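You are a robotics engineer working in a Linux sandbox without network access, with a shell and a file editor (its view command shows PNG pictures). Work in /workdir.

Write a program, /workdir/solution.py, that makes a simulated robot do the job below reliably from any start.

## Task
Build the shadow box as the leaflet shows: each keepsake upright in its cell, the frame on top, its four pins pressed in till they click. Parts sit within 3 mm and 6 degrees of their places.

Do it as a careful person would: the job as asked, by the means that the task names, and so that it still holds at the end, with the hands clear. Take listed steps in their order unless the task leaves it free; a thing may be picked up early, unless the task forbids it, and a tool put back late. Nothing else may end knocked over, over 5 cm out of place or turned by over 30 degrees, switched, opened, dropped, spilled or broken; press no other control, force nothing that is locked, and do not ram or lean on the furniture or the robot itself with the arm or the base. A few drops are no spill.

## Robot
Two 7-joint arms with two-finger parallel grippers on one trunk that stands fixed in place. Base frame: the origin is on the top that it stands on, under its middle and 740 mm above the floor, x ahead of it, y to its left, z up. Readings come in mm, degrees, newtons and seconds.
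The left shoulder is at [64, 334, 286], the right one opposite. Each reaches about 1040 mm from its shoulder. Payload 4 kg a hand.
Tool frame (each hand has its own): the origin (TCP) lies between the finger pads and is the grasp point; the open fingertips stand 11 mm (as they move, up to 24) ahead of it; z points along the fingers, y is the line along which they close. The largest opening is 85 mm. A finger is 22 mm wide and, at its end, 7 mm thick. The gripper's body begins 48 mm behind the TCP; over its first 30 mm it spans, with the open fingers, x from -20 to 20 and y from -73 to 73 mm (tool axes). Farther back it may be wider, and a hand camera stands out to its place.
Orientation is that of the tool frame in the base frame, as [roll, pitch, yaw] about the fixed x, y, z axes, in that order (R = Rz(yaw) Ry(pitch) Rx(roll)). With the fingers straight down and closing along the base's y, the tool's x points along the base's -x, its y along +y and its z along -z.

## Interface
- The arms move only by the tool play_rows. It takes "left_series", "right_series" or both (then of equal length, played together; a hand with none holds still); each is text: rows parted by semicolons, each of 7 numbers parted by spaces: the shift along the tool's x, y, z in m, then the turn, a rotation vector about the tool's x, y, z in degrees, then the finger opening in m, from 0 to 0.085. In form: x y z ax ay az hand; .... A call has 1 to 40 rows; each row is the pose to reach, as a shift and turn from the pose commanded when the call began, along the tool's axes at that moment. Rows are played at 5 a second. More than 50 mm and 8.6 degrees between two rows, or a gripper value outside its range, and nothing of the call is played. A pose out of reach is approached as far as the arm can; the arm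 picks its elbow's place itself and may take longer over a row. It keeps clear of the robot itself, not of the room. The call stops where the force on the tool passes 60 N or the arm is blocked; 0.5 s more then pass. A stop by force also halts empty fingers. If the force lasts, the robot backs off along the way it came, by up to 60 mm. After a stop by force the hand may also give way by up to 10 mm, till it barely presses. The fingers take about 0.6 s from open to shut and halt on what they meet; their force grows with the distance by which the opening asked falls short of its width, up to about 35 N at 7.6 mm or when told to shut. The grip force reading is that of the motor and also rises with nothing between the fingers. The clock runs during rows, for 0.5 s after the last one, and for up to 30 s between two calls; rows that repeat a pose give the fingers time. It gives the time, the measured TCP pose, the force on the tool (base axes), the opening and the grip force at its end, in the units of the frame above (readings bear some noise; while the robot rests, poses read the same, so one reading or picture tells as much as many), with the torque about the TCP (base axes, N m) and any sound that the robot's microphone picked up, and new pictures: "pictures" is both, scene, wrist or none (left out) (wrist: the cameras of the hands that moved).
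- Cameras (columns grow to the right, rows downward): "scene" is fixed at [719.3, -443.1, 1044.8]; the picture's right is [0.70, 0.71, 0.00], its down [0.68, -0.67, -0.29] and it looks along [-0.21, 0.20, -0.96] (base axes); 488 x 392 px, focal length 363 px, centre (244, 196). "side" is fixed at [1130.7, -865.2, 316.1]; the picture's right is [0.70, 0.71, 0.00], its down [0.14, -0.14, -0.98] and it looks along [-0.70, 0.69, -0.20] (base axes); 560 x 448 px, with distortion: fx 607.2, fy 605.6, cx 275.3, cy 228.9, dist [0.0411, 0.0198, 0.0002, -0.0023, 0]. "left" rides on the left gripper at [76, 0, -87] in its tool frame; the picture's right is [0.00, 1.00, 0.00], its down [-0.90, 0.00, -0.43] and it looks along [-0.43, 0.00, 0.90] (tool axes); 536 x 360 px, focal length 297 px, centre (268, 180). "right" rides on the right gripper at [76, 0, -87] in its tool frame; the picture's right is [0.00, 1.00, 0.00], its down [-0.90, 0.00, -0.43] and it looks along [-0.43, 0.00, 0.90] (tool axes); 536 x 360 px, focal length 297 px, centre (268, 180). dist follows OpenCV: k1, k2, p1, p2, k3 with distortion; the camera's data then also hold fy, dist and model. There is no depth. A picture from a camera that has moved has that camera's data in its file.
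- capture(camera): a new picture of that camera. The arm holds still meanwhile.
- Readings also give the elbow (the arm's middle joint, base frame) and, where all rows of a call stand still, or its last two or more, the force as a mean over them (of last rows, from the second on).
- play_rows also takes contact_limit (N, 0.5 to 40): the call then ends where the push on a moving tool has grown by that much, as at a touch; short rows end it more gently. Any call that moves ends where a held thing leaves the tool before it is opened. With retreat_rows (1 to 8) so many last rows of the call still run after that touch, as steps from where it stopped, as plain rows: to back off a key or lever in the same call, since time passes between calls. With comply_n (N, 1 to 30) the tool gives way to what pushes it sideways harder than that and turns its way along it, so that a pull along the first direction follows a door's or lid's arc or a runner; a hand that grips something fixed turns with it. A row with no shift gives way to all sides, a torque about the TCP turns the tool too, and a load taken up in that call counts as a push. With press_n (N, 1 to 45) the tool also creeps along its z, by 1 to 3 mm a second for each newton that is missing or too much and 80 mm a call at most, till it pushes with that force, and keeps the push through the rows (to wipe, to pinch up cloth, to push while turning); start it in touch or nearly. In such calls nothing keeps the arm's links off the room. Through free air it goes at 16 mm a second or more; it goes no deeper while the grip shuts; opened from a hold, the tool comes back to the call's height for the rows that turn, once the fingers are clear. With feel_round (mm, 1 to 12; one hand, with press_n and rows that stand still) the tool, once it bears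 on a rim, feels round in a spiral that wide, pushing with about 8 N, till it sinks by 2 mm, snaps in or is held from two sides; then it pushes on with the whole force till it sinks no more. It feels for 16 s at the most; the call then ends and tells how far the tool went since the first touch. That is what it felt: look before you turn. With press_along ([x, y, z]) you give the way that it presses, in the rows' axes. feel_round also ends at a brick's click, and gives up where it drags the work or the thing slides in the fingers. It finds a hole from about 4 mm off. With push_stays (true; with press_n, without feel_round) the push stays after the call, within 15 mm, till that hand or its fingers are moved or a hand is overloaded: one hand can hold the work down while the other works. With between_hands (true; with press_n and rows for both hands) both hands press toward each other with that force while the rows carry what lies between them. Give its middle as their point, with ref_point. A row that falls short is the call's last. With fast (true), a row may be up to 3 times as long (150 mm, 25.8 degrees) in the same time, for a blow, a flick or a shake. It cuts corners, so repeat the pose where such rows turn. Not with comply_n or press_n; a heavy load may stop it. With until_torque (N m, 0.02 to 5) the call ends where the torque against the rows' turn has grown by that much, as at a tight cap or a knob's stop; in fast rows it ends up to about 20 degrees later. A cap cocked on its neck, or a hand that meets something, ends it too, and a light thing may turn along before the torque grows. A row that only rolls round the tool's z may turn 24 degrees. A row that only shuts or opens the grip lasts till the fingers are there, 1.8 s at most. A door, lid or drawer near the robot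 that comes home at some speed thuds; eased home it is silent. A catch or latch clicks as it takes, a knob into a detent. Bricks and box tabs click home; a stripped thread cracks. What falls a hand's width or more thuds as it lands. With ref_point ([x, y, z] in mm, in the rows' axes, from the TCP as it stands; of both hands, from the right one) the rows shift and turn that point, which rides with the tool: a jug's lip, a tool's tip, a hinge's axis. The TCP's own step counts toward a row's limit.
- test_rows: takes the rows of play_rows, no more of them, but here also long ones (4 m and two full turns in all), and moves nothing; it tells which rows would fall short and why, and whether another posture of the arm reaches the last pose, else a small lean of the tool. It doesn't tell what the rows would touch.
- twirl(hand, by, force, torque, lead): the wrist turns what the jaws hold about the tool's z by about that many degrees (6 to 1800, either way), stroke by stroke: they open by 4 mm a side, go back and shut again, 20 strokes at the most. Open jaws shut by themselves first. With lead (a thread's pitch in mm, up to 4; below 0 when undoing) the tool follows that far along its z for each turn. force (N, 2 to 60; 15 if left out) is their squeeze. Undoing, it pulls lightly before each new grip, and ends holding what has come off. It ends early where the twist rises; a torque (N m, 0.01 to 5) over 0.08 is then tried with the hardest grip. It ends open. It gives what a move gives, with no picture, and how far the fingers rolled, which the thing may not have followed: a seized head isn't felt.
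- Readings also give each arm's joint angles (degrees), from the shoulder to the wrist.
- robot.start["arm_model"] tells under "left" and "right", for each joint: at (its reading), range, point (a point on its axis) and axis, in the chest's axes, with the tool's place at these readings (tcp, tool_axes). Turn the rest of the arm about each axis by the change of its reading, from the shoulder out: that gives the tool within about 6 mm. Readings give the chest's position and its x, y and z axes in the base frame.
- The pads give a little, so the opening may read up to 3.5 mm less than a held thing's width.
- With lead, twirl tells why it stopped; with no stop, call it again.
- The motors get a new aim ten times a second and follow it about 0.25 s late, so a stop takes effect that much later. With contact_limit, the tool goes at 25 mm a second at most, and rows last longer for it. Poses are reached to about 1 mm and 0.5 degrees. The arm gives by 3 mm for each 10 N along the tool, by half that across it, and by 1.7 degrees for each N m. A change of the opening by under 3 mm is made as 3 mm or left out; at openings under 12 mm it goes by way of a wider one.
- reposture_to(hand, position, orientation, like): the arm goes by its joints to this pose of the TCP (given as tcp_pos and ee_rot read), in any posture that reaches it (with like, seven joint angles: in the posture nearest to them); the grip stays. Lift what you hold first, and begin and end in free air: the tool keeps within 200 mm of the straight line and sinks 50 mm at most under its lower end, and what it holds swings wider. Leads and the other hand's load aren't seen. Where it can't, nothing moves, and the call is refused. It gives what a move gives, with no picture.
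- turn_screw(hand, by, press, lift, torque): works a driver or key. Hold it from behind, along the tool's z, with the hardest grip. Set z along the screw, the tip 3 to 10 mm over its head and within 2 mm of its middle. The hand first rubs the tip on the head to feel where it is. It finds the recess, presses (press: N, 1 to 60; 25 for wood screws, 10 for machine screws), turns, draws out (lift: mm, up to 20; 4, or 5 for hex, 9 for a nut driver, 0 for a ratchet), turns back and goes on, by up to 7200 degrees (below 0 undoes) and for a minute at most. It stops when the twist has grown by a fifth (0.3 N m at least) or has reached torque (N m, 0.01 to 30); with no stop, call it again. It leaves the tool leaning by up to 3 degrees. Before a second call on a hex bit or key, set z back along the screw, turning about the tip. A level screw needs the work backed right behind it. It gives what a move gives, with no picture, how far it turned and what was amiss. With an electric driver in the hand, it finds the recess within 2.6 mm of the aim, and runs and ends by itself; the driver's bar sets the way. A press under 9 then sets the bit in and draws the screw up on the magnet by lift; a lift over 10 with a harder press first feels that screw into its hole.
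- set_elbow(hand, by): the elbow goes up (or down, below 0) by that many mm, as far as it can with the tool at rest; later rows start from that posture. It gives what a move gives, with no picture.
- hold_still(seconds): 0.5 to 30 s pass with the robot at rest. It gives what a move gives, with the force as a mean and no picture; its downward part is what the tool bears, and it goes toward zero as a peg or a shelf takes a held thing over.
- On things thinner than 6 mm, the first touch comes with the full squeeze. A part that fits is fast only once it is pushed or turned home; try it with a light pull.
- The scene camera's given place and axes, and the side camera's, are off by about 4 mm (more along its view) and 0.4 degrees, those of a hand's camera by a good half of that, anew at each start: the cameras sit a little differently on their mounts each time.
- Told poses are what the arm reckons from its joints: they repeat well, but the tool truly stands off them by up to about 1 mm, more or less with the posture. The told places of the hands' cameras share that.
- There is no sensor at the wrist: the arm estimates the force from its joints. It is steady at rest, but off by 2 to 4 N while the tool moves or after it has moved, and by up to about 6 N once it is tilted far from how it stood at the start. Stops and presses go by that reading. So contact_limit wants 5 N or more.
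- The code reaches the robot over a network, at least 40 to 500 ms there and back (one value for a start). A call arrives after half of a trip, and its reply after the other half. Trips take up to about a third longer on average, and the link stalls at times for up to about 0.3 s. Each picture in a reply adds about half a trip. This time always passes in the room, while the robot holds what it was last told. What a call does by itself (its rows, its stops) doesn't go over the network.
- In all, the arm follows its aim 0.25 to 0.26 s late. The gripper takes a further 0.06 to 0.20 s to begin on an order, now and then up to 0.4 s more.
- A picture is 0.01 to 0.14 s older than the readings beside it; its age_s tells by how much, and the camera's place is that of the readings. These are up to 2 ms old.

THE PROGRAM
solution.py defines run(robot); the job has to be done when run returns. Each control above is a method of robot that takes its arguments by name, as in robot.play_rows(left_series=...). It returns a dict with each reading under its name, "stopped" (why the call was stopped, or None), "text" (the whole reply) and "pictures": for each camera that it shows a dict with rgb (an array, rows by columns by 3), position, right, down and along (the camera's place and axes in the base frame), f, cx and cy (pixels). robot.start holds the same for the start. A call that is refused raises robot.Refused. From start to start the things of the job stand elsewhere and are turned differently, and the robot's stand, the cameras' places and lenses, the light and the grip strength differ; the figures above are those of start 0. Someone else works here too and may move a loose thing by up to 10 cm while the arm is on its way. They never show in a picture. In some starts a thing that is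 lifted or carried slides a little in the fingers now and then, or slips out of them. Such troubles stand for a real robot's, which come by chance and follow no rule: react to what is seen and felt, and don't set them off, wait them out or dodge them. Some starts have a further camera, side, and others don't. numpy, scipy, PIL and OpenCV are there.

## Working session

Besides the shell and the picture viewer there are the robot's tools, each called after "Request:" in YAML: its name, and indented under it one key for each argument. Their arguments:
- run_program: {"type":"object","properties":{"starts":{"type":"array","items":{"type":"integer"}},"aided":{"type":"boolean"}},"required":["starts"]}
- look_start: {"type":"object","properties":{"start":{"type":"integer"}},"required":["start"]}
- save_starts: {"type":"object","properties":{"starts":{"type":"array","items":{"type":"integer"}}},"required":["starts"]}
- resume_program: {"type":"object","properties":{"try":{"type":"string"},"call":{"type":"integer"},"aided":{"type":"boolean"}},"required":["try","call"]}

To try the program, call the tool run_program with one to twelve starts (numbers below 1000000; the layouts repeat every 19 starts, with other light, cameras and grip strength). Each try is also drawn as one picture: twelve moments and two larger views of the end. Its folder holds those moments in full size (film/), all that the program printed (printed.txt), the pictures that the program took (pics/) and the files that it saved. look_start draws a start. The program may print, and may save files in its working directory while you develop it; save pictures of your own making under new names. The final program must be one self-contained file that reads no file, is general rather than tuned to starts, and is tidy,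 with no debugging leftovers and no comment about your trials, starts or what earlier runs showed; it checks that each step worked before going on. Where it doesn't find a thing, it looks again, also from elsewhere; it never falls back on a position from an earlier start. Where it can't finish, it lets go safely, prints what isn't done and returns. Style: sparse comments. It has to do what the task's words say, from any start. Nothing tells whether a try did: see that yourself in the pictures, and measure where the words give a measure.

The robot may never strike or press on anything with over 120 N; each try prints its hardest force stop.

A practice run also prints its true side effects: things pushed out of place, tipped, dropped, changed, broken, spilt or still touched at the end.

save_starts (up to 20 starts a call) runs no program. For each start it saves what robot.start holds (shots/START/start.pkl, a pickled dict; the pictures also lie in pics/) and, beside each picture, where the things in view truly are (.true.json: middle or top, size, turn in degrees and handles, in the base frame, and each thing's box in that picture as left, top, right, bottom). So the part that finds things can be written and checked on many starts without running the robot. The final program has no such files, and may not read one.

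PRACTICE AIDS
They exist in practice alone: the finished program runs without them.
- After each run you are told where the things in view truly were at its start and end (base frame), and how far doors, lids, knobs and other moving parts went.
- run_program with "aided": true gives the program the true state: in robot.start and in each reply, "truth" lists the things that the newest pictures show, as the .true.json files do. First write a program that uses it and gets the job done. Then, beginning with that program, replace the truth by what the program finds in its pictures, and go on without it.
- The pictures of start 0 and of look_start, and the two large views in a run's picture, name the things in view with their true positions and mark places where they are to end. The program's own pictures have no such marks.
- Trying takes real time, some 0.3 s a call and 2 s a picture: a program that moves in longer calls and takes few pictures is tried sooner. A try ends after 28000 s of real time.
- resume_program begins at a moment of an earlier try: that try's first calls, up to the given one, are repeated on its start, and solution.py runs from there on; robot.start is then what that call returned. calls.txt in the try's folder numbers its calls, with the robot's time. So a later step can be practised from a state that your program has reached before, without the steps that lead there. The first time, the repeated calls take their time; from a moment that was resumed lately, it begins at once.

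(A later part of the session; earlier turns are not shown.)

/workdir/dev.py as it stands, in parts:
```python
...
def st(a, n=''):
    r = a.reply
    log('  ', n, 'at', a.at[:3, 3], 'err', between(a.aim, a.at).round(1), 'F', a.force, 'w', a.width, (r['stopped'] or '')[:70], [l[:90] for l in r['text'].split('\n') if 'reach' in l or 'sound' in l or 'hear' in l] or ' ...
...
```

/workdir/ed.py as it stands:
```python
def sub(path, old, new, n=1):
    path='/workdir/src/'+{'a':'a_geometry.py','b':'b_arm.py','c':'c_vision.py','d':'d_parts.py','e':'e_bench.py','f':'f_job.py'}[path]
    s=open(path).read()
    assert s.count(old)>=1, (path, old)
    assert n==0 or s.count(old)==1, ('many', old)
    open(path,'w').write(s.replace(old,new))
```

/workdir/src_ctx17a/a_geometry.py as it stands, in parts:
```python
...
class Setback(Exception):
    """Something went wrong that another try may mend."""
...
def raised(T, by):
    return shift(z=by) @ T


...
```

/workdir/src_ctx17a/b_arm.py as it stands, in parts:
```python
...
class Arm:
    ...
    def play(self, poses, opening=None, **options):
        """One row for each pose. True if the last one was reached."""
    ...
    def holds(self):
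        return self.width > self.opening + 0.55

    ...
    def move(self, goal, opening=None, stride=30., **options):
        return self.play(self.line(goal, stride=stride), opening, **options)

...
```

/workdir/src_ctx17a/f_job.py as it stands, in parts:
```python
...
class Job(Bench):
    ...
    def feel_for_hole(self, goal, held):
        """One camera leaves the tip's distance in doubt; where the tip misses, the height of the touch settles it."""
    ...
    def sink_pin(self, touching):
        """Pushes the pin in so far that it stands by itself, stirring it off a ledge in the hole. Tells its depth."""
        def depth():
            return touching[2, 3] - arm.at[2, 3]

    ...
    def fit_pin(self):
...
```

```bash
cd /workdir && cat > e48.py <<'EOF'
from ed import sub
sub('f', '''            if self.feel_for_hole(self.case @ touching @ inv(held), held):
                self.pinned.append(k)
''', '''            if (found := self.feel_for_hole(self.case @ touching @ inv(held), held)) is not None:
                self.sink_pin(found)
                self.pinned.append(k)
''')
sub('f', '''        """One camera leaves the tip's distance in doubt; where the tip misses, the height of the touch settles it."""
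''', '''        """The tool's pose from which the tip sinks in, or None.

        One camera leaves the tip's distance in doubt; where the tip misses, the height of the touch settles it.
        """
''')
sub('f', "return arm.at[2, 3] < T[2, 3] - 4.5", "return arm.at[2, 3] < T[2, 3] - 2.8")
sub('f', "                return self.sink_pin(T) > 6.5\n", "                return T\n")
sub('f', '''            arm.move(raised(arm.aim, 5), stride=3)
        return False
''', '''            arm.move(raised(arm.aim, 5), stride=3)
        return None
''')
sub('f', '''stirring it off a ledge in the hole. Tells its depth."""''', '''stirring it off a ledge in the hole, and eases the push."""''')
sub('f', '''                st(arm, 'stirred %.1f' % depth())
        return depth()
''', '''                st(arm, 'stirred %.1f' % depth())
        arm.play([arm.at] * 2)
        st(arm, 'eased %.1f' % depth())
''')
sub('f', '''    def fit_pin(self):
        for _ in range(4):''', '''    def fit_pin(self):
        for _ in range(6):''')
sub('f', '''        arm.play([raised(arm.at, -0.7)] * 2)
''', '''        if not arm.holds():
            raise Setback("it slipped out of the fingers")
        arm.play([raised(arm.at, -0.7)] * 2)
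''')
EOF
python3 e48.py && grep -hE "rocked|eased" runs/136_start1*/log.txt | awk '{for(i=1;i<=NF;i++) if($i=="w") print $(i+1)}' | sort -n | uniq -c; grep -h "in hand" runs/136_start1*/log.txt | head -3; sed -n 1,60p src/d_parts.py | head -5; grep -n "def in_hand" -A14 src/*.py
```

```text
      2 0.00
      8 2.60
     18 2.70
     18 2.80
     56 2.90
  in hand [ 0.49  0.38 -0.02 -0.21  0.   -0.19] 0.91 32.00 2.90
  in hand [ 0.19  0.17 -0.03 -0.18  0.01 -0.07] 0.97 34.00 2.90
  in hand [ 0.14  0.1  -0.04 -0.03  0.01 -0.02] 0.79 28.31 2.90


# ---------------------------------------------------------------- the kit

RIM = 36.
src/d_parts.py:30:    def in_hand(self, view, held):
src/d_parts.py-31-        def centred(fit):
src/d_parts.py-32-            return abs((inv(view.tool) @ fit.pose @ inv(held))[1, 3]) < 4
src/d_parts.py-33-
src/d_parts.py-34-        fit = Fit(self, [view], view.tool @ held, self.give)
src/d_parts.py-35-        if not centred(fit):
src/d_parts.py-36-            fit = Fit(self, [view], view.tool @ held, np.divide(self.give, 4), (3, 2, 2))
src/d_parts.py-37-        for slide in self.slides if fit.share < 0.75 else ():
src/d_parts.py-38-            other = Fit(self, [view], view.tool @ slide @ held, self.give)
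src/d_parts.py-39-            fit = other if other.count > 1.15 * fit.count and centred(other) else fit
src/d_parts.py-40-        return fit
src/d_parts.py-41-
src/d_parts.py-42-
src/d_parts.py-43-class Painted(Part):
src/d_parts.py-44-    contrast, colour, probes, glare = 10., None, [], (0, 25, 55)
--
src/d_parts.py:95:    def in_hand(self, view, held):
src/d_parts.py-96-        """Its sides give the line that it lies in, the end of the dark run along that line its place."""
src/d_parts.py-97-        slack, s = [.1, .7, .1, .1, .05, .4], np.arange(-30, 30, 0.25)
src/d_parts.py-98-        line = Fit(self, [view], view.tool @ held, slack).pose
src/d_parts.py-99-        green = sample(view.rgb[..., 1], view.project(apply(line, np.c_[s + self.length / 2, 0 * s, 0 * s - 2.5]))[None])[0]
src/d_parts.py-100-        dark = np.median(green[:30])
src/d_parts.py-101-        light = green[np.argmax(green > dark + 25):][:12].max()
src/d_parts.py-102-        end = s[np.argmax(green > (dark + light) / 2)] if light > dark + 45 else 0
src/d_parts.py-103-        return Fit(self, [view], line @ shift(end), slack, (2, 2))
src/d_parts.py-104-
src/d_parts.py-105-
src/d_parts.py-106-class Stray(Part):
src/d_parts.py-107-    """A divider outside its rack, on edge or on its side. Origin in the middle of the uppermost face."""
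src/d_parts.py-108-    contrast = 10.
src/d_parts.py-109-
--
src/d_parts.py:376:    def in_hand(self, view, held):
src/d_parts.py-377-        """It may have slid between the pads. One picture hardly shows its lean, so a fit that keeps the lean is preferred."""
src/d_parts.py-378-        brass, fits = brass_in(view), []
src/d_parts.py-379-        for slid in (0, -4, 4):
src/d_parts.py-380-            fit = super().in_hand(view, shift(0.8 * slid, 0, 0.6 * slid) @ held)
src/d_parts.py-381-            lean = between(view.tool @ held, fit.pose)[4]
src/d_parts.py-382-            fit.share = self.overlap(view, brass, fit.pose) - abs(lean) / 100 - abs(slid) / 200
src/d_parts.py-383-            fits.append(fit)
src/d_parts.py-384-        return max(fits, key=lambda fit: fit.share)
src/d_parts.py-385-
src/d_parts.py-386-
src/d_parts.py-387-def heading_of(pin):
src/d_parts.py-388-    return np.degrees(np.arctan2(-pin[1, 2], -pin[0, 2]))
src/d_parts.py-389-
src/d_parts.py-390-
```

```bash
cd /workdir && cat dev.py && cat build.py && cat exp.py
```

```text
# ---- dev
import pickle, sys, traceback
np.set_printoptions(precision=2, suppress=True, linewidth=200, legacy='1.25')
def info(T): return np.round([*T[:3, 3], yaw_of(T), tilt_of(T)], 1)
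def log(*a): open('log.txt', 'a').write(' '.join(f'{x:.2f}' if isinstance(x, (float, np.floating)) else str(x) for x in a) + '\n')
_look = Arm.look
_vinit = View.__init__
def _vi(self, picture, arm):
    _vinit(self, picture, arm)
    if hasattr(arm, 'robot'): open('offs.txt', 'a').write(f"{arm.side} {(self.told - camera_pose(picture))[:3, 3] + 0 * arm.at[:3, 3]} {between(arm.aim, arm.at)} {arm.at[:3, 0]}\n")
View.__init__ = _vi
NV = [0]
def _kept(self):
    view = _look(self)
    f = sys._getframe(1)
    name = f.f_code.co_name
    if name in ('look_at', 'hover', 'scan'): name = f.f_back.f_code.co_name + '/' + name
    name = f'{NV[0]} {name}'
    log(f'    #{name}', self.side[0], 'call', getattr(self.robot, 'n', 0)); NV[0] += 1
    pickle.dump(dict(name=name, rgb=view.rgb.astype(np.uint8), told=view.told, f=view.f, side=self.side,
        mount=self.mount, corr=self.correction, width=self.width, gain=self.gain), open('views.pkl', 'ab'))
    return view
Arm.look = _kept
_read = Arm.read
def _traced(self, reply):
    _read(self, reply)
    extra = [l for l in reply['text'].split('\n') if l.split(':')[0].replace('left_', '').replace('right_', '') not in
             ('time', 'tcp_pos', 'ee_rot', 'force', 'moment', 'grip_width', 'grip_force', 'joint angles', 'elbow', 'chest position', 'chest axes', 'stops so far', 'mean force') and 'joints allow' not in l]
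    open('trace.txt', 'a').write(f"{getattr(self.robot, 'n', 0)} {reply['time']} {self.side} at {self.at[:3,3]} rot {reply[self.side+'_ee_rot']} q {self.q} F {self.force} w {self.width} {extra}\n")
Arm.read = _traced
def st(a, n=''):
    r = a.reply
    log('  ', n, 'at', a.at[:3, 3], 'err', between(a.aim, a.at).round(1), 'F', a.force, 'w', a.width, (r['stopped'] or '')[:70], [l[:90] for l in r['text'].split('\n') if 'reach' in l or 'sound' in l or 'hear' in l] or '')
class Counting:
    """dev: counts calls so that checkpoints can be resumed"""
    def __init__(self, robot, n=0): self.r, self.n = robot, n
    def __getattr__(self, k):
        v = getattr(self.r, k)
        if k in ('start', 'Refused'): return v
        def f(**kw):
            self.n += 1
            return v(**kw)
        return f
def checkpoint(job, name):
    d = dict(job.__dict__); d['left'], d['right'] = dict(job.left.__dict__), dict(job.right.__dict__); d['working'] = job.working.side
    d['views'], d['loose'] = {}, []
    d.pop('top'); d.pop('robot')
    for s in ('left', 'right'): d[s].pop('reply'); d[s].pop('chain'); d[s].pop('robot')
    pickle.dump((job.robot.n, d), open(f'cp_{name}.pkl', 'wb')); log('    cp', name, 'call', job.robot.n)
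def restore(robot, run, name):
    import glob
    n, d = pickle.load(open(glob.glob(f'/workdir/runs/{run}*/cp_{name}.pkl')[0], 'rb'))
    job = Job.__new__(Job); job.filled = CELLS[:max(0, 14 - name)]; job.lost = []; job.__dict__.update(d); job.robot = Counting(robot, n)
    for s in ('left', 'right'):
        a = Arm.__new__(Arm); a.clicked = False; a.__dict__.update(d[s]); a.robot = job.robot; a.chain = Chain(robot.start, s); a.reply = robot.start; setattr(job, s, a)
    job.working = getattr(job, d['working']); job.views = {}
    job.top = FRAME if job.height > RIM else CASE
    return job
def resume(robot, run, left, count=99):
    job = restore(robot, run, left)
    work(job, job.steps()[-left:][:count])
_run = run
def run(robot):
    try: _run(Counting(robot))
    except Exception as e: log('SETBACK CRASH', traceback.format_exc()); print('CRASH', repr(e)[:100])
import sys,glob,re
src=''.join(open(p).read() for p in sorted(glob.glob('/workdir/src/*.py')))
if len(sys.argv)==1:
    src=''.join(l for l in src.splitlines(True) if not re.match(r'\s*(log|st|checkpoint)\(',l))
open('/workdir/solution.py','w').write(src+''.join(open(p).read() for p in sys.argv[1:]))
import runpy; runpy.run_path('/workdir/solution.py')
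def run(robot):
    job = Job(Counting(robot))
    work(job, job.steps()[:8])
```

```bash
cd /workdir && grep -hB1 "SETBACK a .* divider it does not sit" runs/*/log.txt | grep "in hand" | cut -c1-120; echo; grep -lE "SETBACK a .* divider it does not sit" runs/*/log.txt; echo; grep -h "in hand" runs/13[16]_start1*/log.txt | awk '$NF<3.5 {print $(NF-2)}' | sort -n | head -12 | tr '\n' ' '
```

```text
  in hand [-0.42 -0.5   0.   -0.   -0.    0.37] 0.47 15.65 2.80
  in hand [-0.62 -0.03 -0.04  0.    0.02  0.15] 0.32 10.78 2.70
  in hand [-7.5  0.   0.   0.   0.  -0. ] 0.00 0.00 0.00

runs/034_start18/log.txt
runs/136_start144/log.txt
runs/136_start150/log.txt

0.00 0.32 0.48 0.56 0.60 0.62 0.62 0.65 0.65 0.65 0.70 0.70 
```

```bash
cd /workdir && cat src/d_parts.py
```

```text
# ---------------------------------------------------------------- the kit

RIM = 36.
FLOOR = 6.
HOLES = rectangle(186, 162)
GROOVE_X, GROOVE_Y = 29.5, 25.5
LONG, SHORT, RACK_TOP = 181, 157, 30.
SLOTS = [(LONG, shift(0, y)) for y in (GROOVE_Y, -GROOVE_Y)] + [(SHORT, shift(x) @ turn(z=90)) for x in (GROOVE_X, -GROOVE_X)]
PASSING = shift(540, -71, 229) @ turn(-38)
BENCH = (40, 960, -460, 160)
WALL = 32.
BOARD_TOP, BAR_TOP = 8., 31.
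CELLS = [shift(x, y, FLOOR + 2.5 - RIM) for y in (51, 0, -51) for x in (-59, 0, 59)]
SHADE = np.float32([0.33, 0.31, 0.275])
Grasp = namedtuple("Grasp", "pose width cost")


class Part:
    """The tone falls across the outline, going outward; blocks hide what lies behind them.

    Between the fingers, the pose may be off by about give, or as far as one of the slides.
    """
    contrast, blocks, give, slides = 14., [], None, []

    def edge(self, deep, inner, outer):
        return self.tone(inner) - self.tone(outer)

    def in_hand(self, view, held):
        def centred(fit):
            return abs((inv(view.tool) @ fit.pose @ inv(held))[1, 3]) < 4

        fit = Fit(self, [view], view.tool @ held, self.give)
        if not centred(fit):
            fit = Fit(self, [view], view.tool @ held, np.divide(self.give, 4), (3, 2, 2))
        for slide in self.slides if fit.share < 0.75 else ():
            other = Fit(self, [view], view.tool @ slide @ held, self.give)
            fit = other if other.count > 1.15 * fit.count and centred(other) else fit
        return fit


class Painted(Part):
    contrast, colour, probes, glare = 10., None, [], (0, 25, 55)

    def tone(self, rgb):
        return 60 * alike(rgb, self.colour, 1.3)

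    def edge(self, deep, inner, outer):
        return norm(inner - outer, axis=-1) * np.minimum(1, 1.5 * alike(deep, self.colour, 1.5))

    def likeness(self, views, T):
        """How well the part's colours lie where this pose puts them, with or without glare on them."""
        scores = []
        for view, (paint, points) in product(views, self.probes):
            colours, seen = view.colours(apply(T, points))
            if seen.mean() > 0.3:
                scores.append(alike(colours[seen], np.minimum(np.add.outer(self.glare, [paint]), 255), 1.5).mean(1))
        return np.mean(scores, 0).max() if scores else 0.


class Case(Part):
    """Origin in the middle of the rim's top."""
    rim = np.vstack([edges_of(rectangle(198, 174), 0, 4, 1, 3), edges_of(rectangle(174, 150), 0, 4, -1, 3)])
    holes = np.vstack([edges_of(disc(2.25, x, y, 12), 0, 9, -1) for x, y in HOLES])
    colour, floor = (198, 163, 110), (160, 133, 93)

    def outline(self, eye, reach):
        rim = self.rim[~facing(self.rim, eye) | (eye[2] > 1e3)]
        return np.vstack([rim, self.holes]) if reach < 4 else rim

    def tone(self, rgb):
        return rgb @ np.float32([1, 0, -0.35])

    def balance(self, views, T):
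        """Factors on red, green and blue that give the rim its true colour."""
        points = apply(T, edges_of(rectangle(189, 165), 0, 4, 1, 12)[:, :3])
        colours = np.vstack([colours[seen] for colours, seen in (view.colours(points) for view in views)])
        return np.float32(self.colour / np.median(colours, 0))


class Divider(Part):
    """Origin in the middle of the top edge; shows is how much of its height can be seen."""

    def __init__(self, length, shows=26.):
        self.length = length
        self.bodies = [np.vstack([prism(rectangle(length, 3), -shows, -2.5), lifted(rectangle(length - 5, 3), 0)])]

    def outline(self, eye, reach):
        return silhouette(self.bodies[0], eye, 4)

    def tone(self, rgb):
        return -np.minimum(rgb[..., 1], 120)

    def in_hand(self, view, held):
        """Its sides give the line that it lies in, the end of the dark run along that line its place."""
        slack, s = [.1, .7, .1, .1, .05, .4], np.arange(-30, 30, 0.25)
        line = Fit(self, [view], view.tool @ held, slack).pose
        green = sample(view.rgb[..., 1], view.project(apply(line, np.c_[s + self.length / 2, 0 * s, 0 * s - 2.5]))[None])[0]
        dark = np.median(green[:30])
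        light = green[np.argmax(green > dark + 25):][:12].max()
        end = s[np.argmax(green > (dark + light) / 2)] if light > dark + 45 else 0
        return Fit(self, [view], line @ shift(end), slack, (2, 2))


class Stray(Part):
    """A divider outside its rack, on edge or on its side. Origin in the middle of the uppermost face."""
    contrast = 10.

    def __init__(self, length, on_edge):
        self.length, self.on_edge = length, on_edge
        self.body = Divider(length, 25.5).bodies[0] if on_edge else prism(rectangle(length - 0.8, 25.2), -2.5, 0)
        self.levels = (26, 37, 48, 60) if on_edge else (3, 9, 15, 23, 31, 39)
        face = lifted(area_grid((-70, 71, -8, 9), 4).reshape(-1, 2), 0)
        self.face = apply(shift(z=-13) @ turn(90), face) if on_edge else face

    def tone(self, rgb):
        """Its wood is redder than the case's, in light and in shade."""
        return np.clip(400 * (rgb @ np.float32([1, -1.55, 0.55])) / (rgb[..., 0] + rgb[..., 1] + 10) - 12, 0, 40)

    def edge(self, deep, inner, outer):
        return norm(inner - outer, axis=-1) * np.clip((self.tone(deep) - self.tone(outer) / 2) / 12, 0, 1)

    def outline(self, eye, reach):
        edges = silhouette(self.body, eye, 1.5)
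        ends = np.abs(edges[:, 3]) < 0.7
        return np.vstack([edges[ends], edges[~ends][::4]])

    def match(self, views, guess):
        """Level, unless a slope along its length suits the pictures clearly better."""
        level, sloped = (Fit(self, views, guess, [6, 6, z, .1, slope, 4], (6, 4, 3, 2, 2)) for z, slope in ((2, .1), (4, 2)))
        fit = sloped if sloped.count > 1.1 * level.count else level
        tones = np.concatenate([self.tone(colours[seen]) for colours, seen in (v.colours(apply(fit.pose, self.face)) for v in views)])
        fit.score = min(fit.share, fit.count / 80 / len(views)) * tones.sum() / 40 / max(len(tones), 30) * (tilt_of(fit.pose) < 35)
        fit.part = self
        return fit

    def upright(self, views, T):
        """Its pose as a Divider. A long one has its notches in the top edge, a short one in the bottom edge."""
        def notched(T):
            x = GROOVE_X if self.length == LONG else GROOVE_Y
            marks = [(a * x + b, 0, -z) for a, b, z in product((1, -1), range(-4, 5), (2, 4, 6, 8))]
            return sum(view.colours(apply(T, marks))[0].std(0).sum() for view in views)

        ways = [T @ turn(z=a) @ shift(0, 13, -1.5) @ turn(-90) for a in (0, 180)]
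        return T if self.on_edge else (max if self.length == LONG else min)(ways, key=notched)

    def pinches(self):
        """Grips by the edges, pressed a little onto what it lies on, that leave its middle free."""
        return [Grasp(turn(90) @ shift(x, -13, -3.8) @ pointing(yaw) @ shift(z=-fingertip(26)), 26, abs(x) / 20)
                for x, yaw in product((-55, 62, -self.length / 2 - 1, self.length / 2 + 1), (0, 180))]


def strays_in(views, box, length):
    """Fits of loose dividers at separate places, the best first."""
    fits = [part.match(views, T) for part in (Stray(length, True), Stray(length, False))
            for z in part.levels for T in search(part, views, box, z, 2., range(0, 180, 2), 4)]
    fits.sort(key=lambda fit: -fit.score)
    return [fit for k, fit in enumerate(fits) if all(apart(fit.pose, other.pose) > 40 for other in fits[:k])]


class Rack(Part):
    """The four dividers as they come, side by side."""
    tone = Divider.tone

    def outline(self, eye, reach):
        return np.vstack([edges_of(rectangle(150, 7, 0, y), 0, 4) for y in (-49.5, -16.5, 16.5, 49.5)])


def standing_dividers(view, box):
    """Length and pose of each divider whose face shows in a slanted view."""
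    strip, found, lines = Divider(140, 18), [], []
    for guess in search(strip, [view], box, RACK_TOP, 1.5, range(-90, 90, 2), 40):
        if any(abs(between(T, guess)[1]) < 7 and apart(T, guess) < 100 for T in lines):
            continue
        lines.append(guess)
        fit = max((Fit(strip, [view], guess @ shift(y=y), [1, 10, .1, .1, .1, 3]) for y in (-6, 0, 6)),
                  key=lambda f: f.count)
        s = np.arange(-160, 160, 0.5)
        green = sample(view.rgb[..., 1], view.project(apply(fit.pose, np.c_[s, 0 * s, 0 * s - 5]))[None])[0]
        dark = np.uint8(green < np.median(green[np.abs(s) < 60]) + 25)
        runs = label(cv2.morphologyEx(dark[None], cv2.MORPH_CLOSE, np.ones((1, 21)))[0])[0]
        span = s[(runs == runs[len(s) // 2]) & (runs > 0)]
        for length in (LONG, SHORT):
            if fit.share > 0.6 and abs(len(span) / 2 - length) < 8:
                whole = Fit(Divider(length, 18), [view], fit.pose @ shift(span.mean()), [3, 2, .1, .1, .1, 1], (4, 2, 2))
                if whole.share > 0.7 and all(apart(whole.pose, T) > 10 for _, T in found):
                    found.append((length, whole.pose))
    return found


class Tile(Painted):
    """Origin in the middle of the plate's top, y toward the top of the keepsake.

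    Each hold gives the way the jaws close (0 along x, 90 along y), the grip's middle in x and y,
    the keepsake's width there and the fingertips' height over the plate. The first is the firmest.
    """
    bodies = [prism(rectangle(54, 46), -2.5, 0)]
    give, heel = [2, 2, 1.5, 3, 3, 3], 0.
    slides = [shift(x, 0, 18 + z) @ turn(y=a) @ shift(z=-18) for x, z, a in product((0, -5, 5), (0, 5), (0, -12, 12))]

    def __init__(self, name, colour, height, holds, shape, faces, brittle=False):
        self.name, self.colour, self.brittle = name, colour, brittle
        self.grasps = []
        for (rank, (way, x, y, width, tip)), flip, lean in product(enumerate(holds), (0, 180), range(-40, 41, 10)):
            over = max(tip, 1 + 8 * abs(np.sin(np.radians(lean))))
            G = (shift(x, y, over) @ pointing(90 + way + flip) @ shift(self.heel * np.sign(lean))
                 @ turn(y=lean) @ shift(z=-fingertip(width)))
            self.grasps.append(Grasp(G, width, rank + (lean / 20) ** 2))
        self.blocks = [prism(np.array(shape, float), 0, height)]
        self.probes = [(paint, lifted(inside(polygon), z)) for paint, z, polygon in faces]

    def outline(self, eye, reach):
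        return silhouette(self.bodies[0], eye)

    def likest(self, views, poses):
        """The likeness and the pose that suits the keepsake's colours best, allowing for a small shift."""
        def likeness(T):
            return max(self.likeness(views, T @ shift(x, y)) for x, y in np.vstack([(0, 0), disc(1.7, sides=6)]))

        return max(((likeness(T), T) for T in poses), key=lambda way: way[0])

    def both_ways(self, T):
        return [T, T @ turn(z=180)]

    def nearest(self, T, other):
        """Of the poses that look the same as T, the one nearest to the other."""
        return T

    def match(self, views, guess, slack):
        fit = Fit(self, views, guess, slack)
        fit.likeness, fit.pose = self.likest(views, self.both_ways(fit.pose))
        fit.score = fit.likeness * min(fit.share, fit.count / (30 * len(views)))
        return fit

    def spot(self, view, box, levels, size, slack):
        """Matches in the box, starting from level poses at the given heights."""
        guesses = [T for z in levels for T in search(self, [view], box, z, size, range(0, 180, 6), 2)]
        return [self.match([view], T @ turn(z=a), slack) for T in guesses for a in (0, 90)]

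    def in_cell(self, view, cell):
        """Likeness and pose of the tile, flat on the cell's floor or leaning on one of its walls."""
        sides = [(turn(z=90 * k), 27 if k % 2 else 23) for k in range(4)]
        strips = [apply(cell @ R, [(x, y - half, 0) for x, y in product((-19, -16, -13, 13, 16, 19), (2.5, 3.5, 4.5))])
                  for R, half in sides]
        colours = np.array([np.median(view.colours(strip)[0], 0) for strip in strips]) / SHADE
        bare = alike(colours, CASE.floor) - alike(colours, self.colour)
        R, half = sides[bare.argmax()]
        poses = [cell @ R @ shift(0, half + 1.5, 2 * half * np.sin(np.radians(a)) - 2.5) @ turn(a) @ shift(0, -half, 2.5) @ inv(R)
                 for a in (26, 34)] if bare.max() > 0.2 else [cell]
        likeness, T = self.likest([view], [way for T in poses for way in self.both_ways(T)])
        return likeness * (np.median(colours.sum(1)) < 2.2 * sum(self.colour)), T


class Compass(Tile):
    glare = (0, 25, 55, 100, 140)


class Spool(Tile):
    """It has no top, its wood looks much like the board, and the grip has to take in both of its thin flanges."""
    heel = 6.5

    def match(self, views, guess, slack):
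        fit = super().match(views, guess, slack)
        fit.score **= 2
        return fit

    def nearest(self, T, other):
        return min(self.both_ways(T), key=lambda way: norm(between(other, way)[3:]))

    def in_cell(self, view, cell):
        """The bare floor passes for its wood, but not for its pale plate."""
        likeness, T = super().in_cell(view, cell)
        plate = view.colours(apply(T, edges_of(rectangle(42, 34), 0, 4)[:, :3]))[0]
        return likeness * (np.mean(plate[:, 2] > 0.57 * plate[:, 0]) > 0.3), T


def fouling(cell, tool, opening):
    """How far the tool, in the case's axes, must rise for its fingers to clear the walls round the cell."""
    corners = apply(tool, finger_corners(opening))
    over_wall = corners[(np.abs(corners[:, :2] - cell[:2, 3]) > [27.2, 23.2]).any(1)]
    tops = np.where((np.abs(over_wall[:, :2]) > [86, 74]).any(1), 0, WALL - RIM)
    return max(0, (tops - over_wall[:, 2]).max() + 0.5)


def entry(cell, toward, height, tilt):
    """A tile with one corner dipped, shifted toward the cell's outer corner and so high over the dividers."""
    x, y = np.where(cell[:2, 3] < 0, -1, 1)
    corner = shift(27 * x, 23 * y, -2.5)
    return (at_height(cell, WALL - RIM + 2.5 + height) @ shift(x * toward, y * toward)
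            @ corner @ turn(-y * tilt, x * tilt) @ inv(corner))


class Board(Part):
    """The board that the tiles come on, with the bar for the pins; origin in the middle of its top."""
    body = prism(rectangle(250, 284), -BOARD_TOP, 0)
    tone = Case.tone

    def outline(self, eye, reach):
        return silhouette(self.body, eye, 6)


class Frame(Painted):
    """Origin in the middle of the top face. Under the rails, a lip of 3 mm fits into the case."""
    colour, give = (88, 50, 33), [2, 2, 1, 2, 2, 1]
    rails = [(0, 79, 198, 16), (0, -79, 198, 16), (91, 0, 16, 174), (-91, 0, 16, 174)]
    bodies = [prism(rectangle(width, height, x, y), -12, 0) for x, y, width, height in rails]
    holes = np.vstack([edges_of(disc(2.65, x, y, 12), 0, 9, -1) for x, y in HOLES])

    def __init__(self):
        self.grasps = [Grasp(turn(z=90 * k) @ shift(0, 91 if k % 2 else 79, -8) @ turn(z=flip) @ shift(-12)
                             @ pointing(0, 18) @ shift(z=-fingertip(16)), 16, k % 2)
                       for k, flip in product(range(4), (0, 180))]
        self.probes = [(self.colour, side) for side in np.array_split(edges_of(rectangle(183, 159), 0, 4)[:, :3], 8)]

    def outline(self, eye, reach):
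        edges = silhouette(np.vstack(self.bodies), eye, 4)
        return np.vstack([edges, self.holes]) if reach < 4 else edges

    def match(self, view, guess, slack):
        """Level, unless a tilt suits the picture clearly better."""
        level = Fit(self, [view], levelled(guess, guess[2, 3]), np.multiply(slack, [1, 1, 1, .1, .1, 1]))
        fit = max(level, Fit(self, [view], guess, slack), key=lambda f: f.count * (1.1 if f is level else 1))
        fit.score = fit.share * self.likeness([view], fit.pose) * min(1, fit.count / 80)
        return fit

    def near(self, view, guess):
        """The best match round a guess; the case's edges lie close beside the frame's."""
        fits = [self.match(view, guess @ shift(x, y), [3, 3, 2, 1.5, 1.5, 2]) for x, y in [(0, 0), *disc(5, sides=8)]]
        return max(fits, key=lambda f: f.score)

    def spot(self, view, box, levels):
        guesses = [T for z in levels for T in search(self, [view], box, z, 3., range(0, 180, 2))]
        return max((self.match(view, T, [6, 6, 3, 1, 1, 4]) for T in guesses), key=lambda f: f.score)


class Hole(Painted):
    """One of the frame's holes."""
    colour = Frame.colour

    def outline(self, eye, reach):
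        return edges_of(disc(2.65), 0, 9, -1)


def lathed(*rings):
    return np.vstack([lifted(disc(radius, sides=20), z) for radius, z in rings])


class Pin(Part):
    """Origin under the middle of the head, z toward its dome. Of a standing pin only the head shows."""
    contrast, give = 5., [.7, .4, .5, 1, 2, .1]
    head = lathed((6.5, 0), (6.5, 9.5), (5.2, 11), (2.5, 12))
    shaft = lathed((1.9, 0), (1.9, -16), (1.3, -18), (0.5, -19))

    def __init__(self, standing):
        self.standing = standing
        self.bodies = [self.head] if standing else [self.head, self.shaft]

    def outline(self, eye, reach):
        head = silhouette(self.head, eye, 1.5)
        if self.standing:
            return head
        return np.vstack([beside(head, self.shaft, eye), beside(silhouette(self.shaft, eye, 0.8), self.head, eye)])

    def tone(self, rgb):
        return np.minimum(0.55 * rgb[..., 1] - rgb[..., 2], 18)

    def overlap(self, view, brass, T):
        """How well the pin at this pose covers the brass that shows round it."""
        drawn, near = np.zeros((2, *brass.shape), np.uint8)
        for body in self.bodies:
            cv2.fillConvexPoly(drawn, np.int32(16 * cv2.convexHull(np.float32(view.project(apply(T, body))))), 1, shift=4)
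        cv2.fillConvexPoly(near, view.hull(T[:3, 3] + prism(disc(20), -6, 6)), 1)
        return (drawn & brass).sum() / max(((drawn & view.free) | (near & brass)).sum(), 1)

    def in_hand(self, view, held):
        """It may have slid between the pads. One picture hardly shows its lean, so a fit that keeps the lean is preferred."""
        brass, fits = brass_in(view), []
        for slid in (0, -4, 4):
            fit = super().in_hand(view, shift(0.8 * slid, 0, 0.6 * slid) @ held)
            lean = between(view.tool @ held, fit.pose)[4]
            fit.share = self.overlap(view, brass, fit.pose) - abs(lean) / 100 - abs(slid) / 200
            fits.append(fit)
        return max(fits, key=lambda fit: fit.share)


def heading_of(pin):
    return np.degrees(np.arctan2(-pin[1, 2], -pin[0, 2]))


def lying(point, heading):
    """Pose of a pin with the middle of its head at the point and its tip toward the heading; x is up."""
    return flat(*point, heading) @ turn(y=-90) @ shift(z=-5.5)


def upended(point):
    return shift(*point) @ turn(180) @ shift(z=-5.5)


def pin_grasp(pin, place, lean, width, cost):
    """The fingertips just over a place on the ground, where the pin has this pose."""
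    tips = raised(place, 0.4 + 8 * abs(np.sin(np.radians(lean))))
    return Grasp(inv(pin) @ tips @ pointing(0, lean) @ shift(z=-fingertip(width)), width, cost)


def grasps_round(pin, leans):
    return [pin_grasp(pin, turn(z=yaw), lean, 13, abs(lean) / 15) for yaw, lean in product(range(0, 360, 30), leans)]


def grasps_to_insert():
    """Of a lying pin, leaning toward its tip."""
    return [pin_grasp(lying((0, 0, 6.5), 0), shift(along), -22, 13, abs(along) / 3) for along in (0, -2, 2, 4)]


def grasps_to_shift(yaws):
    """Of a lying pin, at these yaws to it and square to it. A pin taken askew turns as the fingers shut."""
    pin, grasps = lying((0, 0, 6.5), 0), []
    for yaw, quarter in product([0, 25, -25, *yaws], range(0, 360, 90)):
        span = apply(turn(z=-yaw - quarter) @ pin, np.vstack(LYING.bodies))[:, 1]
        width, askew = np.ptp(span), min(3, abs(wrap(yaw, 90)) / 8)
        for aside, lean in product((0, 3, -3, 6, -6) + (8, -8) * int(width < 24), range(-30, 31, 10)):
            place = turn(z=yaw + quarter) @ shift(aside, span.min() + width / 2)
            grasps.append(pin_grasp(pin, place, lean, width, (width - 13) / 6 + askew + abs(aside) / 4 + abs(lean) / 10))
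    return grasps


def on_leaflet(point):
    return point[0] > 330 and point[1] > 70


def brass_in(view):
    brass = np.uint8(LYING.tone(view.rgb * view.gain) > 6)
    return cv2.morphologyEx(brass, cv2.MORPH_CLOSE, np.ones((3, 3))) & view.free


def pins_in(view, box, level, least):
    """Fits in the box that score at least so much, the best first; level gives the height of what is under a point."""
    brass = brass_in(view)
    depth = cv2.distanceTransform(brass, cv2.DIST_L2, 5)
    blobs, count = label(brass)
    found = []
    for row, column in maximum_position(cv2.GaussianBlur(depth, (0, 0), 1.5), blobs, range(1, count + 1)):
        uv = np.array([column, row])
        low, high = view.point_at(uv, level(view.point_at(uv, 12)) + 6.5), view.point_at(uv, BAR_TOP + 6)
        radius = depth[row, column] * apply(inv(view.pose), low)[2] / view.f
        if not (2.8 < radius < 11 and box[0] < low[0] < box[1] and box[2] < low[1] < box[3]) or on_leaflet(low):
            continue
        guess = max((lying(low, heading) for heading in range(0, 360, 15)), key=lambda T: LYING.overlap(view, brass, T))
        ways, fits = [("lying", LYING, guess), ("upended", LYING, upended(low))], []
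        if abs(level(high) - BAR_TOP) < 1:
            ways.append(("standing", STANDING, shift(*high[:2], BAR_TOP)))
        for stance, pin, T in ways:
            fit = Fit(pin, [view], T, [.3, 3, 3, 10, 1, .1] if stance == "lying" else [3, 3, .3, .1, .1, .1], (4, 3, 2, 2))
            fit.stance, fit.part = stance, pin
            fit.score = pin.overlap(view, brass, fit.pose) - 0.06 * (stance == "upended")
            fits.append(fit)
        found.append(max(fits, key=lambda f: f.score))
    return sorted((fit for fit in found if fit.score > least), key=lambda f: -f.score)


def star_point(k):
    a = np.radians(90 + 72 * k + np.array([-25, 0, 25]))
    return np.c_[np.cos(a), np.sin(a)] * [[8], [15], [8]]


WHITE, RED, BLACK = (185, 172, 158), (135, 32, 28), (22, 19, 17)
TILES = [
    Tile("lighthouse", (34, 48, 90), 19.5, [(0, 0, -9, 19, 1), (90, 0, -0.3, 39.5, 4)], [(-9.5, -20), (9.5, -20), (7.7, 10), (0, 19.5), (-7.7, 10)],
         [(WHITE, 18.5, rectangle(8, 6, 0, -16.5)), (RED, 18, rectangle(8, 6, 0, -9.5)),
          (WHITE, 17.3, rectangle(8, 6, 0, -2.4)), (RED, 16.7, rectangle(8, 6, 0, 5)),
          (BLACK, 14, rectangle(5, 6, 0, 13))], brittle=True),
    Tile("star", (84, 51, 94), 15.5, [(0, 0, 3, 28.8, 7), (90, 0, 1.4, 27.4, 7)], [star_point(k)[1] for k in range(5)],
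         [((205, 160, 40), 15.5, star_point(k)) for k in range(5)], brittle=True),
    Tile("boat", (31, 79, 72), 16.5, [(0, 0, -6, 25.6, 8), (90, -1.5, 0.4, 33.3, 8)], [(-9, -16.3), (9, -16.3), (12.8, -8), (-2.8, 17), (-12.8, -8)],
         [(WHITE, 16.5, [(-10, -8), (11, -8), (-2.8, 17)]), ((58, 35, 23), 16.5, rectangle(18, 8, 0, -12))]),
    Compass("compass", (31, 29, 26), 14.5, [(0, 0, 0, 26, 6), (90, 0, 2.5, 31, 3.5)], np.vstack([disc(13), rectangle(6, 5, 0, 15.5)]),
         [((205, 192, 165), 14.5, rectangle(4, 9, -6, 0)), ((205, 192, 165), 14.5, rectangle(4, 9, 6, 0)),
          ((150, 28, 24), 14.5, [(-2.8, 0.3), (2.8, 0.3), (0, 8)]), ((105, 63, 7), 10, rectangle(5, 5, 0, 15.7)),
          ((32, 40, 62), 14.5, [(2.8, -0.3), (-2.8, -0.3), (0, -8)])]),
    Tile("heart", (195, 103, 116), 16.5, [(0, 0, 3, 26, 8), (90, 0, -1, 26, 8)],
         [(0, -14), (13, 2), (12, 9), (7, 12), (-7, 12), (-12, 9), (-13, 2)],
         [((165, 42, 38), 16.5, polygon) for polygon in (disc(3, 9, 8), disc(3, -9, 8), [(0, -14), (4, -8), (-4, -8)])]),
    Tile("bottle", (161, 122, 29), 18.5, [(0, 0, -4, 18, 1), (90, 0, -0.5, 39, 4)], [(-9, -20), (9, -20), (9, 4), (4.3, 19), (-4.3, 19), (-9, 4)],
         [((42, 76, 46), 17, rectangle(10, 20, 0, -8)), ((131, 88, 47), 13, rectangle(6, 4.5, 0, 16.5)),
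          ((42, 76, 46), 17, rectangle(10, 5, 0, -16))]),
    Tile("house", (42, 73, 30), 17.5, [(0, 0, 1, 26, 8), (90, 0, 0.3, 30.7, 8)], [(-10, -15), (10, -15), (13, 3), (0, 15.7), (-13, 3)],
         [(RED, 17.5, [(-13, 3), (13, 3), (0, 15.7)]), (WHITE, 17.5, rectangle(20, 7, 0, -0.5)),
          ((40, 56, 106), 17.5, rectangle(5.5, 11, 0, -9.5))]),
    Tile("photo", (142, 59, 21), 15.5, [(90, 0, 0, 24, 7), (0, 0, 0, 38, 7)], rectangle(38, 24),
         [((50, 78, 40), 15.5, rectangle(34, 4, 0, -8.7)), ((85, 112, 140), 15.5, rectangle(18, 4.5, 7, 8)),
          ((58, 60, 66), 15.5, rectangle(22, 5, 0, -4.5))]),
    Spool("spool", (190, 172, 158), 21.5, [(0, 0, 0, 24, 1), (90, 0, 0, 24, 1)], disc(12),
          [((205, 172, 123), 21.5, disc(4.5, x, y)) for x, y in disc(7, sides=4)], brittle=True),
]
CASE, BOARD, RACK, FRAME, HOLE, LYING, STANDING = Case(), Board(), Rack(), Frame(), Hole(), Pin(False), Pin(True)
```

```bash
cd /workdir && cat src/a_geometry.py src/c_vision.py
```

```text
"""Builds the shadow box: dividers, nine keepsake tiles, the glazed frame and its four pins.

Lengths are in mm, angles in degrees, poses are 4x4 matrices in the robot's base frame.
"""
import re
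from collections import namedtuple
from functools import partial
from itertools import chain, islice, product

import cv2
import numpy as np
from numpy.linalg import inv, norm
from scipy.ndimage import distance_transform_edt, label, maximum_position
from scipy.spatial.transform import Rotation


class Setback(Exception):
    """Something went wrong that another try may mend."""


# ---------------------------------------------------------------- geometry

def pose(position=(0, 0, 0), axes=np.eye(3)):
    T = np.eye(4)
    T[:3, :3], T[:3, 3] = axes, position
    return T


def shift(x=0., y=0., z=0.):
    return pose((x, y, z))


def turn(x=0., y=0., z=0.):
    return pose(axes=Rotation.from_rotvec([x, y, z], degrees=True).as_matrix())


def step(v):
    return shift(*v[:3]) @ turn(*v[3:6])


def between(A, B):
    """Shift and rotation vector that lead from pose A to pose B, in A's axes."""
    D = inv(A) @ B
    return np.r_[D[:3, 3], Rotation.from_matrix(D[:3, :3]).as_rotvec(degrees=True)]


def apply(T, points):
    return np.asarray(points, float) @ T[:3, :3].T + T[:3, 3]


def raised(T, by):
    return shift(z=by) @ T


def at_height(T, z):
    return raised(T, z - T[2, 3])


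def flat(x, y, z, yaw):
    return shift(x, y, z) @ turn(z=yaw)


def yaw_of(T):
    return np.degrees(np.arctan2(T[1, 0] - T[0, 1], T[0, 0] + T[1, 1]))


def tilt_of(T):
    return np.degrees(np.arccos(np.clip(T[2, 2], -1, 1)))


def levelled(T, z):
    return flat(T[0, 3], T[1, 3], z, yaw_of(T))


def apart(A, B):
    return norm(A[:2, 3] - B[:2, 3])


def wrap(angle, period=360.):
    return (angle + period / 2) % period - period / 2


def unit(v):
    return v / np.maximum(norm(v, axis=-1, keepdims=True), 1e-9)


def rectangle(width, height, x=0., y=0.):
    return np.array([[-1, -1], [1, -1], [1, 1], [-1, 1]]) * [width / 2, height / 2] + [x, y]


def disc(radius, x=0., y=0., sides=16):
    a = np.arange(sides) * 2 * np.pi / sides
    return np.c_[x + radius * np.cos(a), y + radius * np.sin(a)]


def lifted(polygon, z):
    return np.c_[polygon, np.full(len(polygon), z)]


def prism(polygon, low, high):
    return np.vstack([lifted(polygon, low), lifted(polygon, high)])


DOWN = np.diag([-1., 1., -1., 1.])


def pointing(yaw, lean=0.):
    """Fingers down, camera toward yaw + 180; a positive lean swings the fingers to the camera's side."""
    return turn(z=yaw) @ DOWN @ turn(y=lean)


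def fingertip(opening):
    """How far the fingertips stand ahead of the TCP."""
    return 24.3 - 57.15 * (1 - np.sqrt(1 - ((opening - 12) / 114.3) ** 2))


def finger_corners(opening):
    """Points up the corners of both fingers, in the tool frame."""
    profile = ([(8, 7.5, 0), (8, 0, 0), (11, 0, 3), (11, 0, 20)] + [(11, 7.5, up) for up in range(3, 38, 2)]
               + [(7, 13, up) for up in np.arange(6.5, 38, 2)] + [(15, 33, 42), (20, 33, 70)])
    return np.array([(a * x, b * (opening / 2 + y), fingertip(opening) - up)
                     for (x, y, up), a, b in product(profile, (1, -1), (1, -1))])


# ---------------------------------------------------------------- pictures

def camera_pose(picture):
    u, _, vt = np.linalg.svd(np.c_[picture["right"], picture["down"], picture["along"]])
    return pose(picture["position"], u @ vt)


def gripper_blocks(opening):
    """Convex blocks round the fingers, in the tool frame."""
    tip, gap = fingertip(opening), opening / 2
    blocks = []
    for s in (1, -1):
        blocks.append(prism(rectangle(24, 9, 0, s * (gap + 3.5)), tip - 39, tip + 0.5))
        blocks.append(np.vstack([lifted(rectangle(17, 12, 0, s * (gap + 7)), tip - 17),
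                                 lifted(rectangle(30, 26, 0, s * (gap + 15)), tip - 45)]))
        blocks.append(np.vstack([lifted(rectangle(41, 18, 0, s * (gap + 6)), tip - 38),
                                 lifted(rectangle(41, 70, 0, s * 40), -62)]))
    return blocks


class View:
    """A hand camera's picture. Its place is reckoned from the tool's reading, by which the arm is steered."""

    def __init__(self, picture, arm):
        self.rgb = picture["rgb"].astype(np.float32)
        self.f = picture["f"]
        self.centre = np.array([picture["cx"], picture["cy"]]) - 0.5
        self.arm = arm
        self.tool = pose(arm.at[:3, 3], (camera_pose(picture) @ inv(arm.mount))[:3, :3])
        self.told = self.tool @ arm.mount
        self.free = np.zeros(self.rgb.shape[:2], np.uint8)
        self.free[3:-3, 3:-3] = 1
        for block in gripper_blocks(arm.width):
            self.hide(apply(self.tool, block))

    @property
    def pose(self):
        return self.told @ self.arm.correction

    @property
    def gain(self):
        return self.arm.gain

    def colours(self, points):
        """Balanced colours at the points, and which of them are in sight."""
        uv = self.project(points)[None]
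        return sample(self.rgb, uv)[0] * self.gain, sample(self.free, uv, cv2.INTER_NEAREST)[0] > 0

    def project(self, points):
        p = apply(inv(self.pose), points)
        return self.centre + self.f * p[..., :2] / np.maximum(p[..., 2:], 1)

    def point_at(self, uv, z):
        """Where the ray through a pixel meets the level z."""
        eye, ray = self.pose[:3, 3], self.pose[:3, :3] @ np.r_[(uv - self.centre) / self.f, 1]
        return eye + ray * (z - eye[2]) / min(ray[2], -0.05)

    def hull(self, points):
        return cv2.convexHull(np.round(self.project(points)).clip(-9999, 9999).astype(np.int32))

    def hide(self, points, mask=None, margin=3):
        mask = self.free if mask is None else mask
        hull = self.hull(points)
        cv2.fillConvexPoly(mask, hull, 0)
        cv2.polylines(mask, [hull], True, 0, 2 * margin + 1)

    def overhead(self, image, grid, z):
        """The image as it would lie on the level z, and where it is known."""
        uv = self.project(np.dstack([grid, np.full(grid.shape[:2], z)]))
        return sample(image, uv), sample(self.free, uv, cv2.INTER_NEAREST) > 0


def sample(image, uv, how=cv2.INTER_LINEAR):
    if not uv.size:
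        return np.zeros(uv.shape[:2] + image.shape[2:], image.dtype)
    uv = uv.astype(np.float32)
    return cv2.remap(image, uv[..., 0], uv[..., 1], how)


def alike(rgb, colour, spread=1.):
    """1 for the same colour, falling toward 0 sooner with hue than with brightness."""
    d = np.log(np.maximum(rgb, 0) + 12) - np.log(np.float32(colour) + 12)
    level = d.mean(-1, keepdims=True)
    return np.exp(-(((d - level) ** 2).sum(-1) / 0.15 ** 2 + level[..., 0] ** 2 / 0.45 ** 2) / (2 * spread ** 2))


def inside(polygon, spacing=1., margin=0.7):
    grid = np.array(list(product(np.arange(-30, 30.1, spacing), repeat=2)))
    return grid[[cv2.pointPolygonTest(np.float32(polygon), tuple(p), True) > margin for p in grid]]


def edges_of(polygon, z, spacing, outward=1, margin=0.):
    """Rows of point, tangent and outward normal along the sides of an anticlockwise polygon."""
    rows = []
    for a, b in zip(polygon, np.roll(polygon, -1, 0)):
        length, (tx, ty) = norm(b - a), unit(b - a)
        n = max(1, int((length - 2 * margin) / spacing))
        for s in margin + (np.arange(n) + 0.5) / n * (length - 2 * margin):
            rows.append([a[0] + tx * s, a[1] + ty * s, z, tx, ty, 0, outward * ty, -outward * tx, 0])
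    return np.array(rows)


def facing(edges, eye):
    """Whether the upright face below each edge shows from the eye."""
    return ((eye - edges[:, :3]) * edges[:, 6:]).sum(1) > 0


def sighted(points, block, eye):
    """The points as an eye that looks at the block sees them, in mm at the block's distance."""
    ahead = block.mean(0) - eye
    right = unit(np.cross(ahead, [0.3, 0.9, 0.1]))
    p = (points - eye) @ np.c_[right, np.cross(unit(ahead), right), unit(ahead)]
    return np.float32(norm(ahead) * p[:, :2] / np.maximum(p[:, 2:], 1))


def beside(edges, block, eye):
    """Those edges that do not overlap the block as the eye sees them."""
    hull = cv2.convexHull(sighted(block, block, eye))
    return edges[[cv2.pointPolygonTest(hull, p.tolist(), True) < -0.8 for p in sighted(edges[:, :3], block, eye)]]


def silhouette(block, eye, spacing=2.5):
    """The outline of a convex block as the eye sees it, in rows like those of edges_of."""
    corners = block[cv2.convexHull(sighted(block, block, eye), returnPoints=False)[:, 0]]
    rows = []
    for a, b in zip(corners, np.roll(corners, -1, 0)):
        normal = unit(np.cross(b - a, a - eye))
        normal *= np.sign(normal @ (a - block.mean(0)))
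        n = int(norm(np.cross(b - a, unit(a - eye))) / spacing + 0.7)
        n = max(n, 3) if n else 0
        rows += [[*(a + (b - a) * (k + 1) / (n + 1)), *unit(b - a), *normal] for k in range(n)]
    return np.reshape(rows, (-1, 9))


class Marks:
    """Where one picture shows the edges of a part, searched across each edge near pose T."""

    def __init__(self, view, part, T, reach):
        self.view = view
        edges = part.outline(apply(inv(T), view.pose[:3, 3]), reach)
        free = view.free.copy()
        for block in part.blocks:
            view.hide(apply(T, block), free, 2)
        uv = view.project(apply(T, edges[:, :3]))
        along, outward = (view.project(apply(T, edges[:, :3] + 0.1 * edges[:, k:k + 3])) - uv for k in (3, 6))
        along = unit(along)
        across = along[:, ::-1] * [1, -1]
        across *= np.sign((across * outward).sum(1))[:, None]
        ends = uv[:, None] + across[:, None] * np.array([-1, 0, 1])[:, None] * min(reach, 3)
        seen = sample(free, ends, cv2.INTER_NEAREST).all(1)
        self.points, uv, along, self.across = edges[seen, :3], uv[seen], along[seen], across[seen]
        self.uv, self.strength = uv, np.zeros(len(uv))
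        if not len(uv):
            return
        offsets = np.arange(-reach - 2.5, reach + 1.01, 0.25)
        line = uv[:, None] + offsets[:, None] * self.across[:, None]
        profile = sum(sample(view.rgb, line + s * along[:, None], cv2.INTER_CUBIC) for s in (-1, 0, 1)) / 3
        profile *= view.gain
        drop, offsets = part.edge(profile[:, :-12], profile[:, 6:-6], profile[:, 12:]), offsets[9:-3]
        drop *= sample(free, line, cv2.INTER_NEAREST)[:, 9:-3]
        best = (drop * (1 - 0.3 * (offsets / reach) ** 2))[:, 1:-1].argmax(1) + 1
        a, b, c = (drop[np.arange(len(uv)), best + k] for k in (-1, 0, 1))
        found = offsets[best] + 0.25 * np.clip((a - c) / np.minimum(2 * (a - 2 * b + c), -1e-6), -1, 1)
        self.uv = uv + found[:, None] * self.across
        self.strength = np.clip(b / part.contrast - 0.5, 0, 1)

    def errors(self, T):
        """Misfit in pixels, and its slopes for a step of the part and for a step of the camera."""
        M = inv(self.view.pose) @ T
        p = apply(M, self.points)
        error = ((self.view.project(apply(T, self.points)) - self.uv) * self.across).sum(1)
        slope = np.c_[self.across, -(self.across * p[:, :2]).sum(1) / p[:, 2]] * self.view.f / p[:, 2:]
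        own = slope @ M[:3, :3]
        return (error, np.c_[own, np.radians(np.cross(self.points, own))],
                -np.c_[slope, np.radians(np.cross(p, slope))])


PIXEL_NOISE = 0.5


def robust(error, strength, reach):
    return strength / (1 + (error / (0.25 * reach)) ** 2) / PIXEL_NOISE ** 2


class Fit:
    """Pose of a part that best matches its edges in the views; slack is how far each axis may give."""

    def __init__(self, part, views, guess, slack, reaches=(8, 4, 2, 2)):
        T, stiffness = guess, np.diag(1 / np.square(slack))
        for reach in reaches:
            marks = [Marks(view, part, T, reach) for view in views]
            strength = np.concatenate([m.strength for m in marks])
            for _ in range(4):
                error, J = (np.concatenate(x) for x in zip(*(m.errors(T)[:2] for m in marks)))
                weighted = J.T * robust(error, strength, reach)
                H = weighted @ J + stiffness
                T = T @ step(np.linalg.solve(H, stiffness @ between(T, guess) - weighted @ error))
        self.pose, self.marks = T, marks
        self.points = np.concatenate([m.points for m in marks])
        self.matched = strength * (np.abs(error) < 0.8)
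        self.count = self.matched.sum()
        self.share = self.count / max(len(error), 1)
        self.doubt = np.sqrt(np.diag(inv(H)))

    def share_where(self, chosen):
        return self.matched[chosen].sum() / max(chosen.sum(), 3)


def calibrate(arm, part, views, T):
    """Finds how the hand camera really sits, from views of one part that stands level."""
    slack = np.r_[20, 20, 0.5, 0.02, 0.02, 5, 3, 3, 3, 0.4, 0.4, 0.4, [0.3, 0.3, 0.3, 0.04, 0.04, 0.04] * len(views)]
    stiffness, guess = np.diag(1 / slack ** 2), T
    for reach in (8, 4, 2, 2):
        marks = [Marks(view, part, T, reach) for view in views]
        for _ in range(4):
            H, g = stiffness.copy(), np.zeros(len(slack))
            g[:12] = stiffness[:12, :12] @ np.r_[between(T, guess), between(arm.correction, np.eye(4))]
            for k, m in enumerate(marks):
                error, of_part, of_camera = m.errors(T)
                J = np.zeros((len(error), len(slack)))
                J[:, :6], J[:, 6:12], J[:, 12 + 6 * k:18 + 6 * k] = of_part, of_camera, of_camera
                weighted = J.T * robust(error, m.strength, reach)
                H += weighted @ J
                g -= weighted @ error
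            d = np.linalg.solve(H, g)
            T, arm.correction = T @ step(d[:6]), arm.correction @ step(d[6:12])
    return T


def area_grid(box, size):
    x0, x1, y0, y1 = box
    return np.dstack(np.meshgrid(np.arange(x0, x1, size), np.arange(y0, y1, size)))


def search(part, views, box, z, size, yaws, keep=3):
    """Level poses in the box at which the part's outline lies best on edges of its tone."""
    grid = area_grid(box, size)
    edges = part.outline(np.array([0, 0, 1e4]), 8)
    total, known = np.zeros(grid.shape, np.float32), np.zeros(grid.shape[:2], np.float32)
    for view in views:
        tone, seen = view.overhead(part.tone(view.rgb * view.gain), grid, z)
        tone = cv2.GaussianBlur(tone, (0, 0), 0.8)
        slope = np.dstack([cv2.Sobel(tone, cv2.CV_32F, *d, scale=0.25) for d in ((1, 0), (0, 1))])
        seen = cv2.erode(seen.astype(np.uint8), np.ones((3, 3)))
        total += slope / (norm(slope, axis=2, keepdims=True) + part.contrast) * seen[..., None]
        known += seen
    total /= np.maximum(known, 1)[..., None]
    half = int(norm(edges[:, :2], axis=1).max() / size) + 2
    best, best_yaw = np.full(known.shape, -1.), np.zeros(known.shape)
    for yaw in yaws:
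        R = turn(z=yaw)
        column, row = (np.round(apply(R, edges[:, :3])[:, :2] / size).astype(int) + half).T
        kernel = np.zeros((2 * half + 1, 2 * half + 1, 2), np.float32)
        np.add.at(kernel, (row, column), -apply(R, edges[:, 6:])[:, :2] / len(edges))
        score = sum(cv2.filter2D(total[..., k], -1, kernel[..., k], borderType=cv2.BORDER_CONSTANT) for k in (0, 1))
        best_yaw[score > best] = yaw
        best = np.maximum(best, score)
    found = []
    for _ in range(keep):
        row, column = np.unravel_index(best.argmax(), best.shape)
        found.append(flat(*grid[row, column], z, best_yaw[row, column]))
        cv2.circle(best, (int(column), int(row)), int(12 / size), -1, -1)
    return found
```

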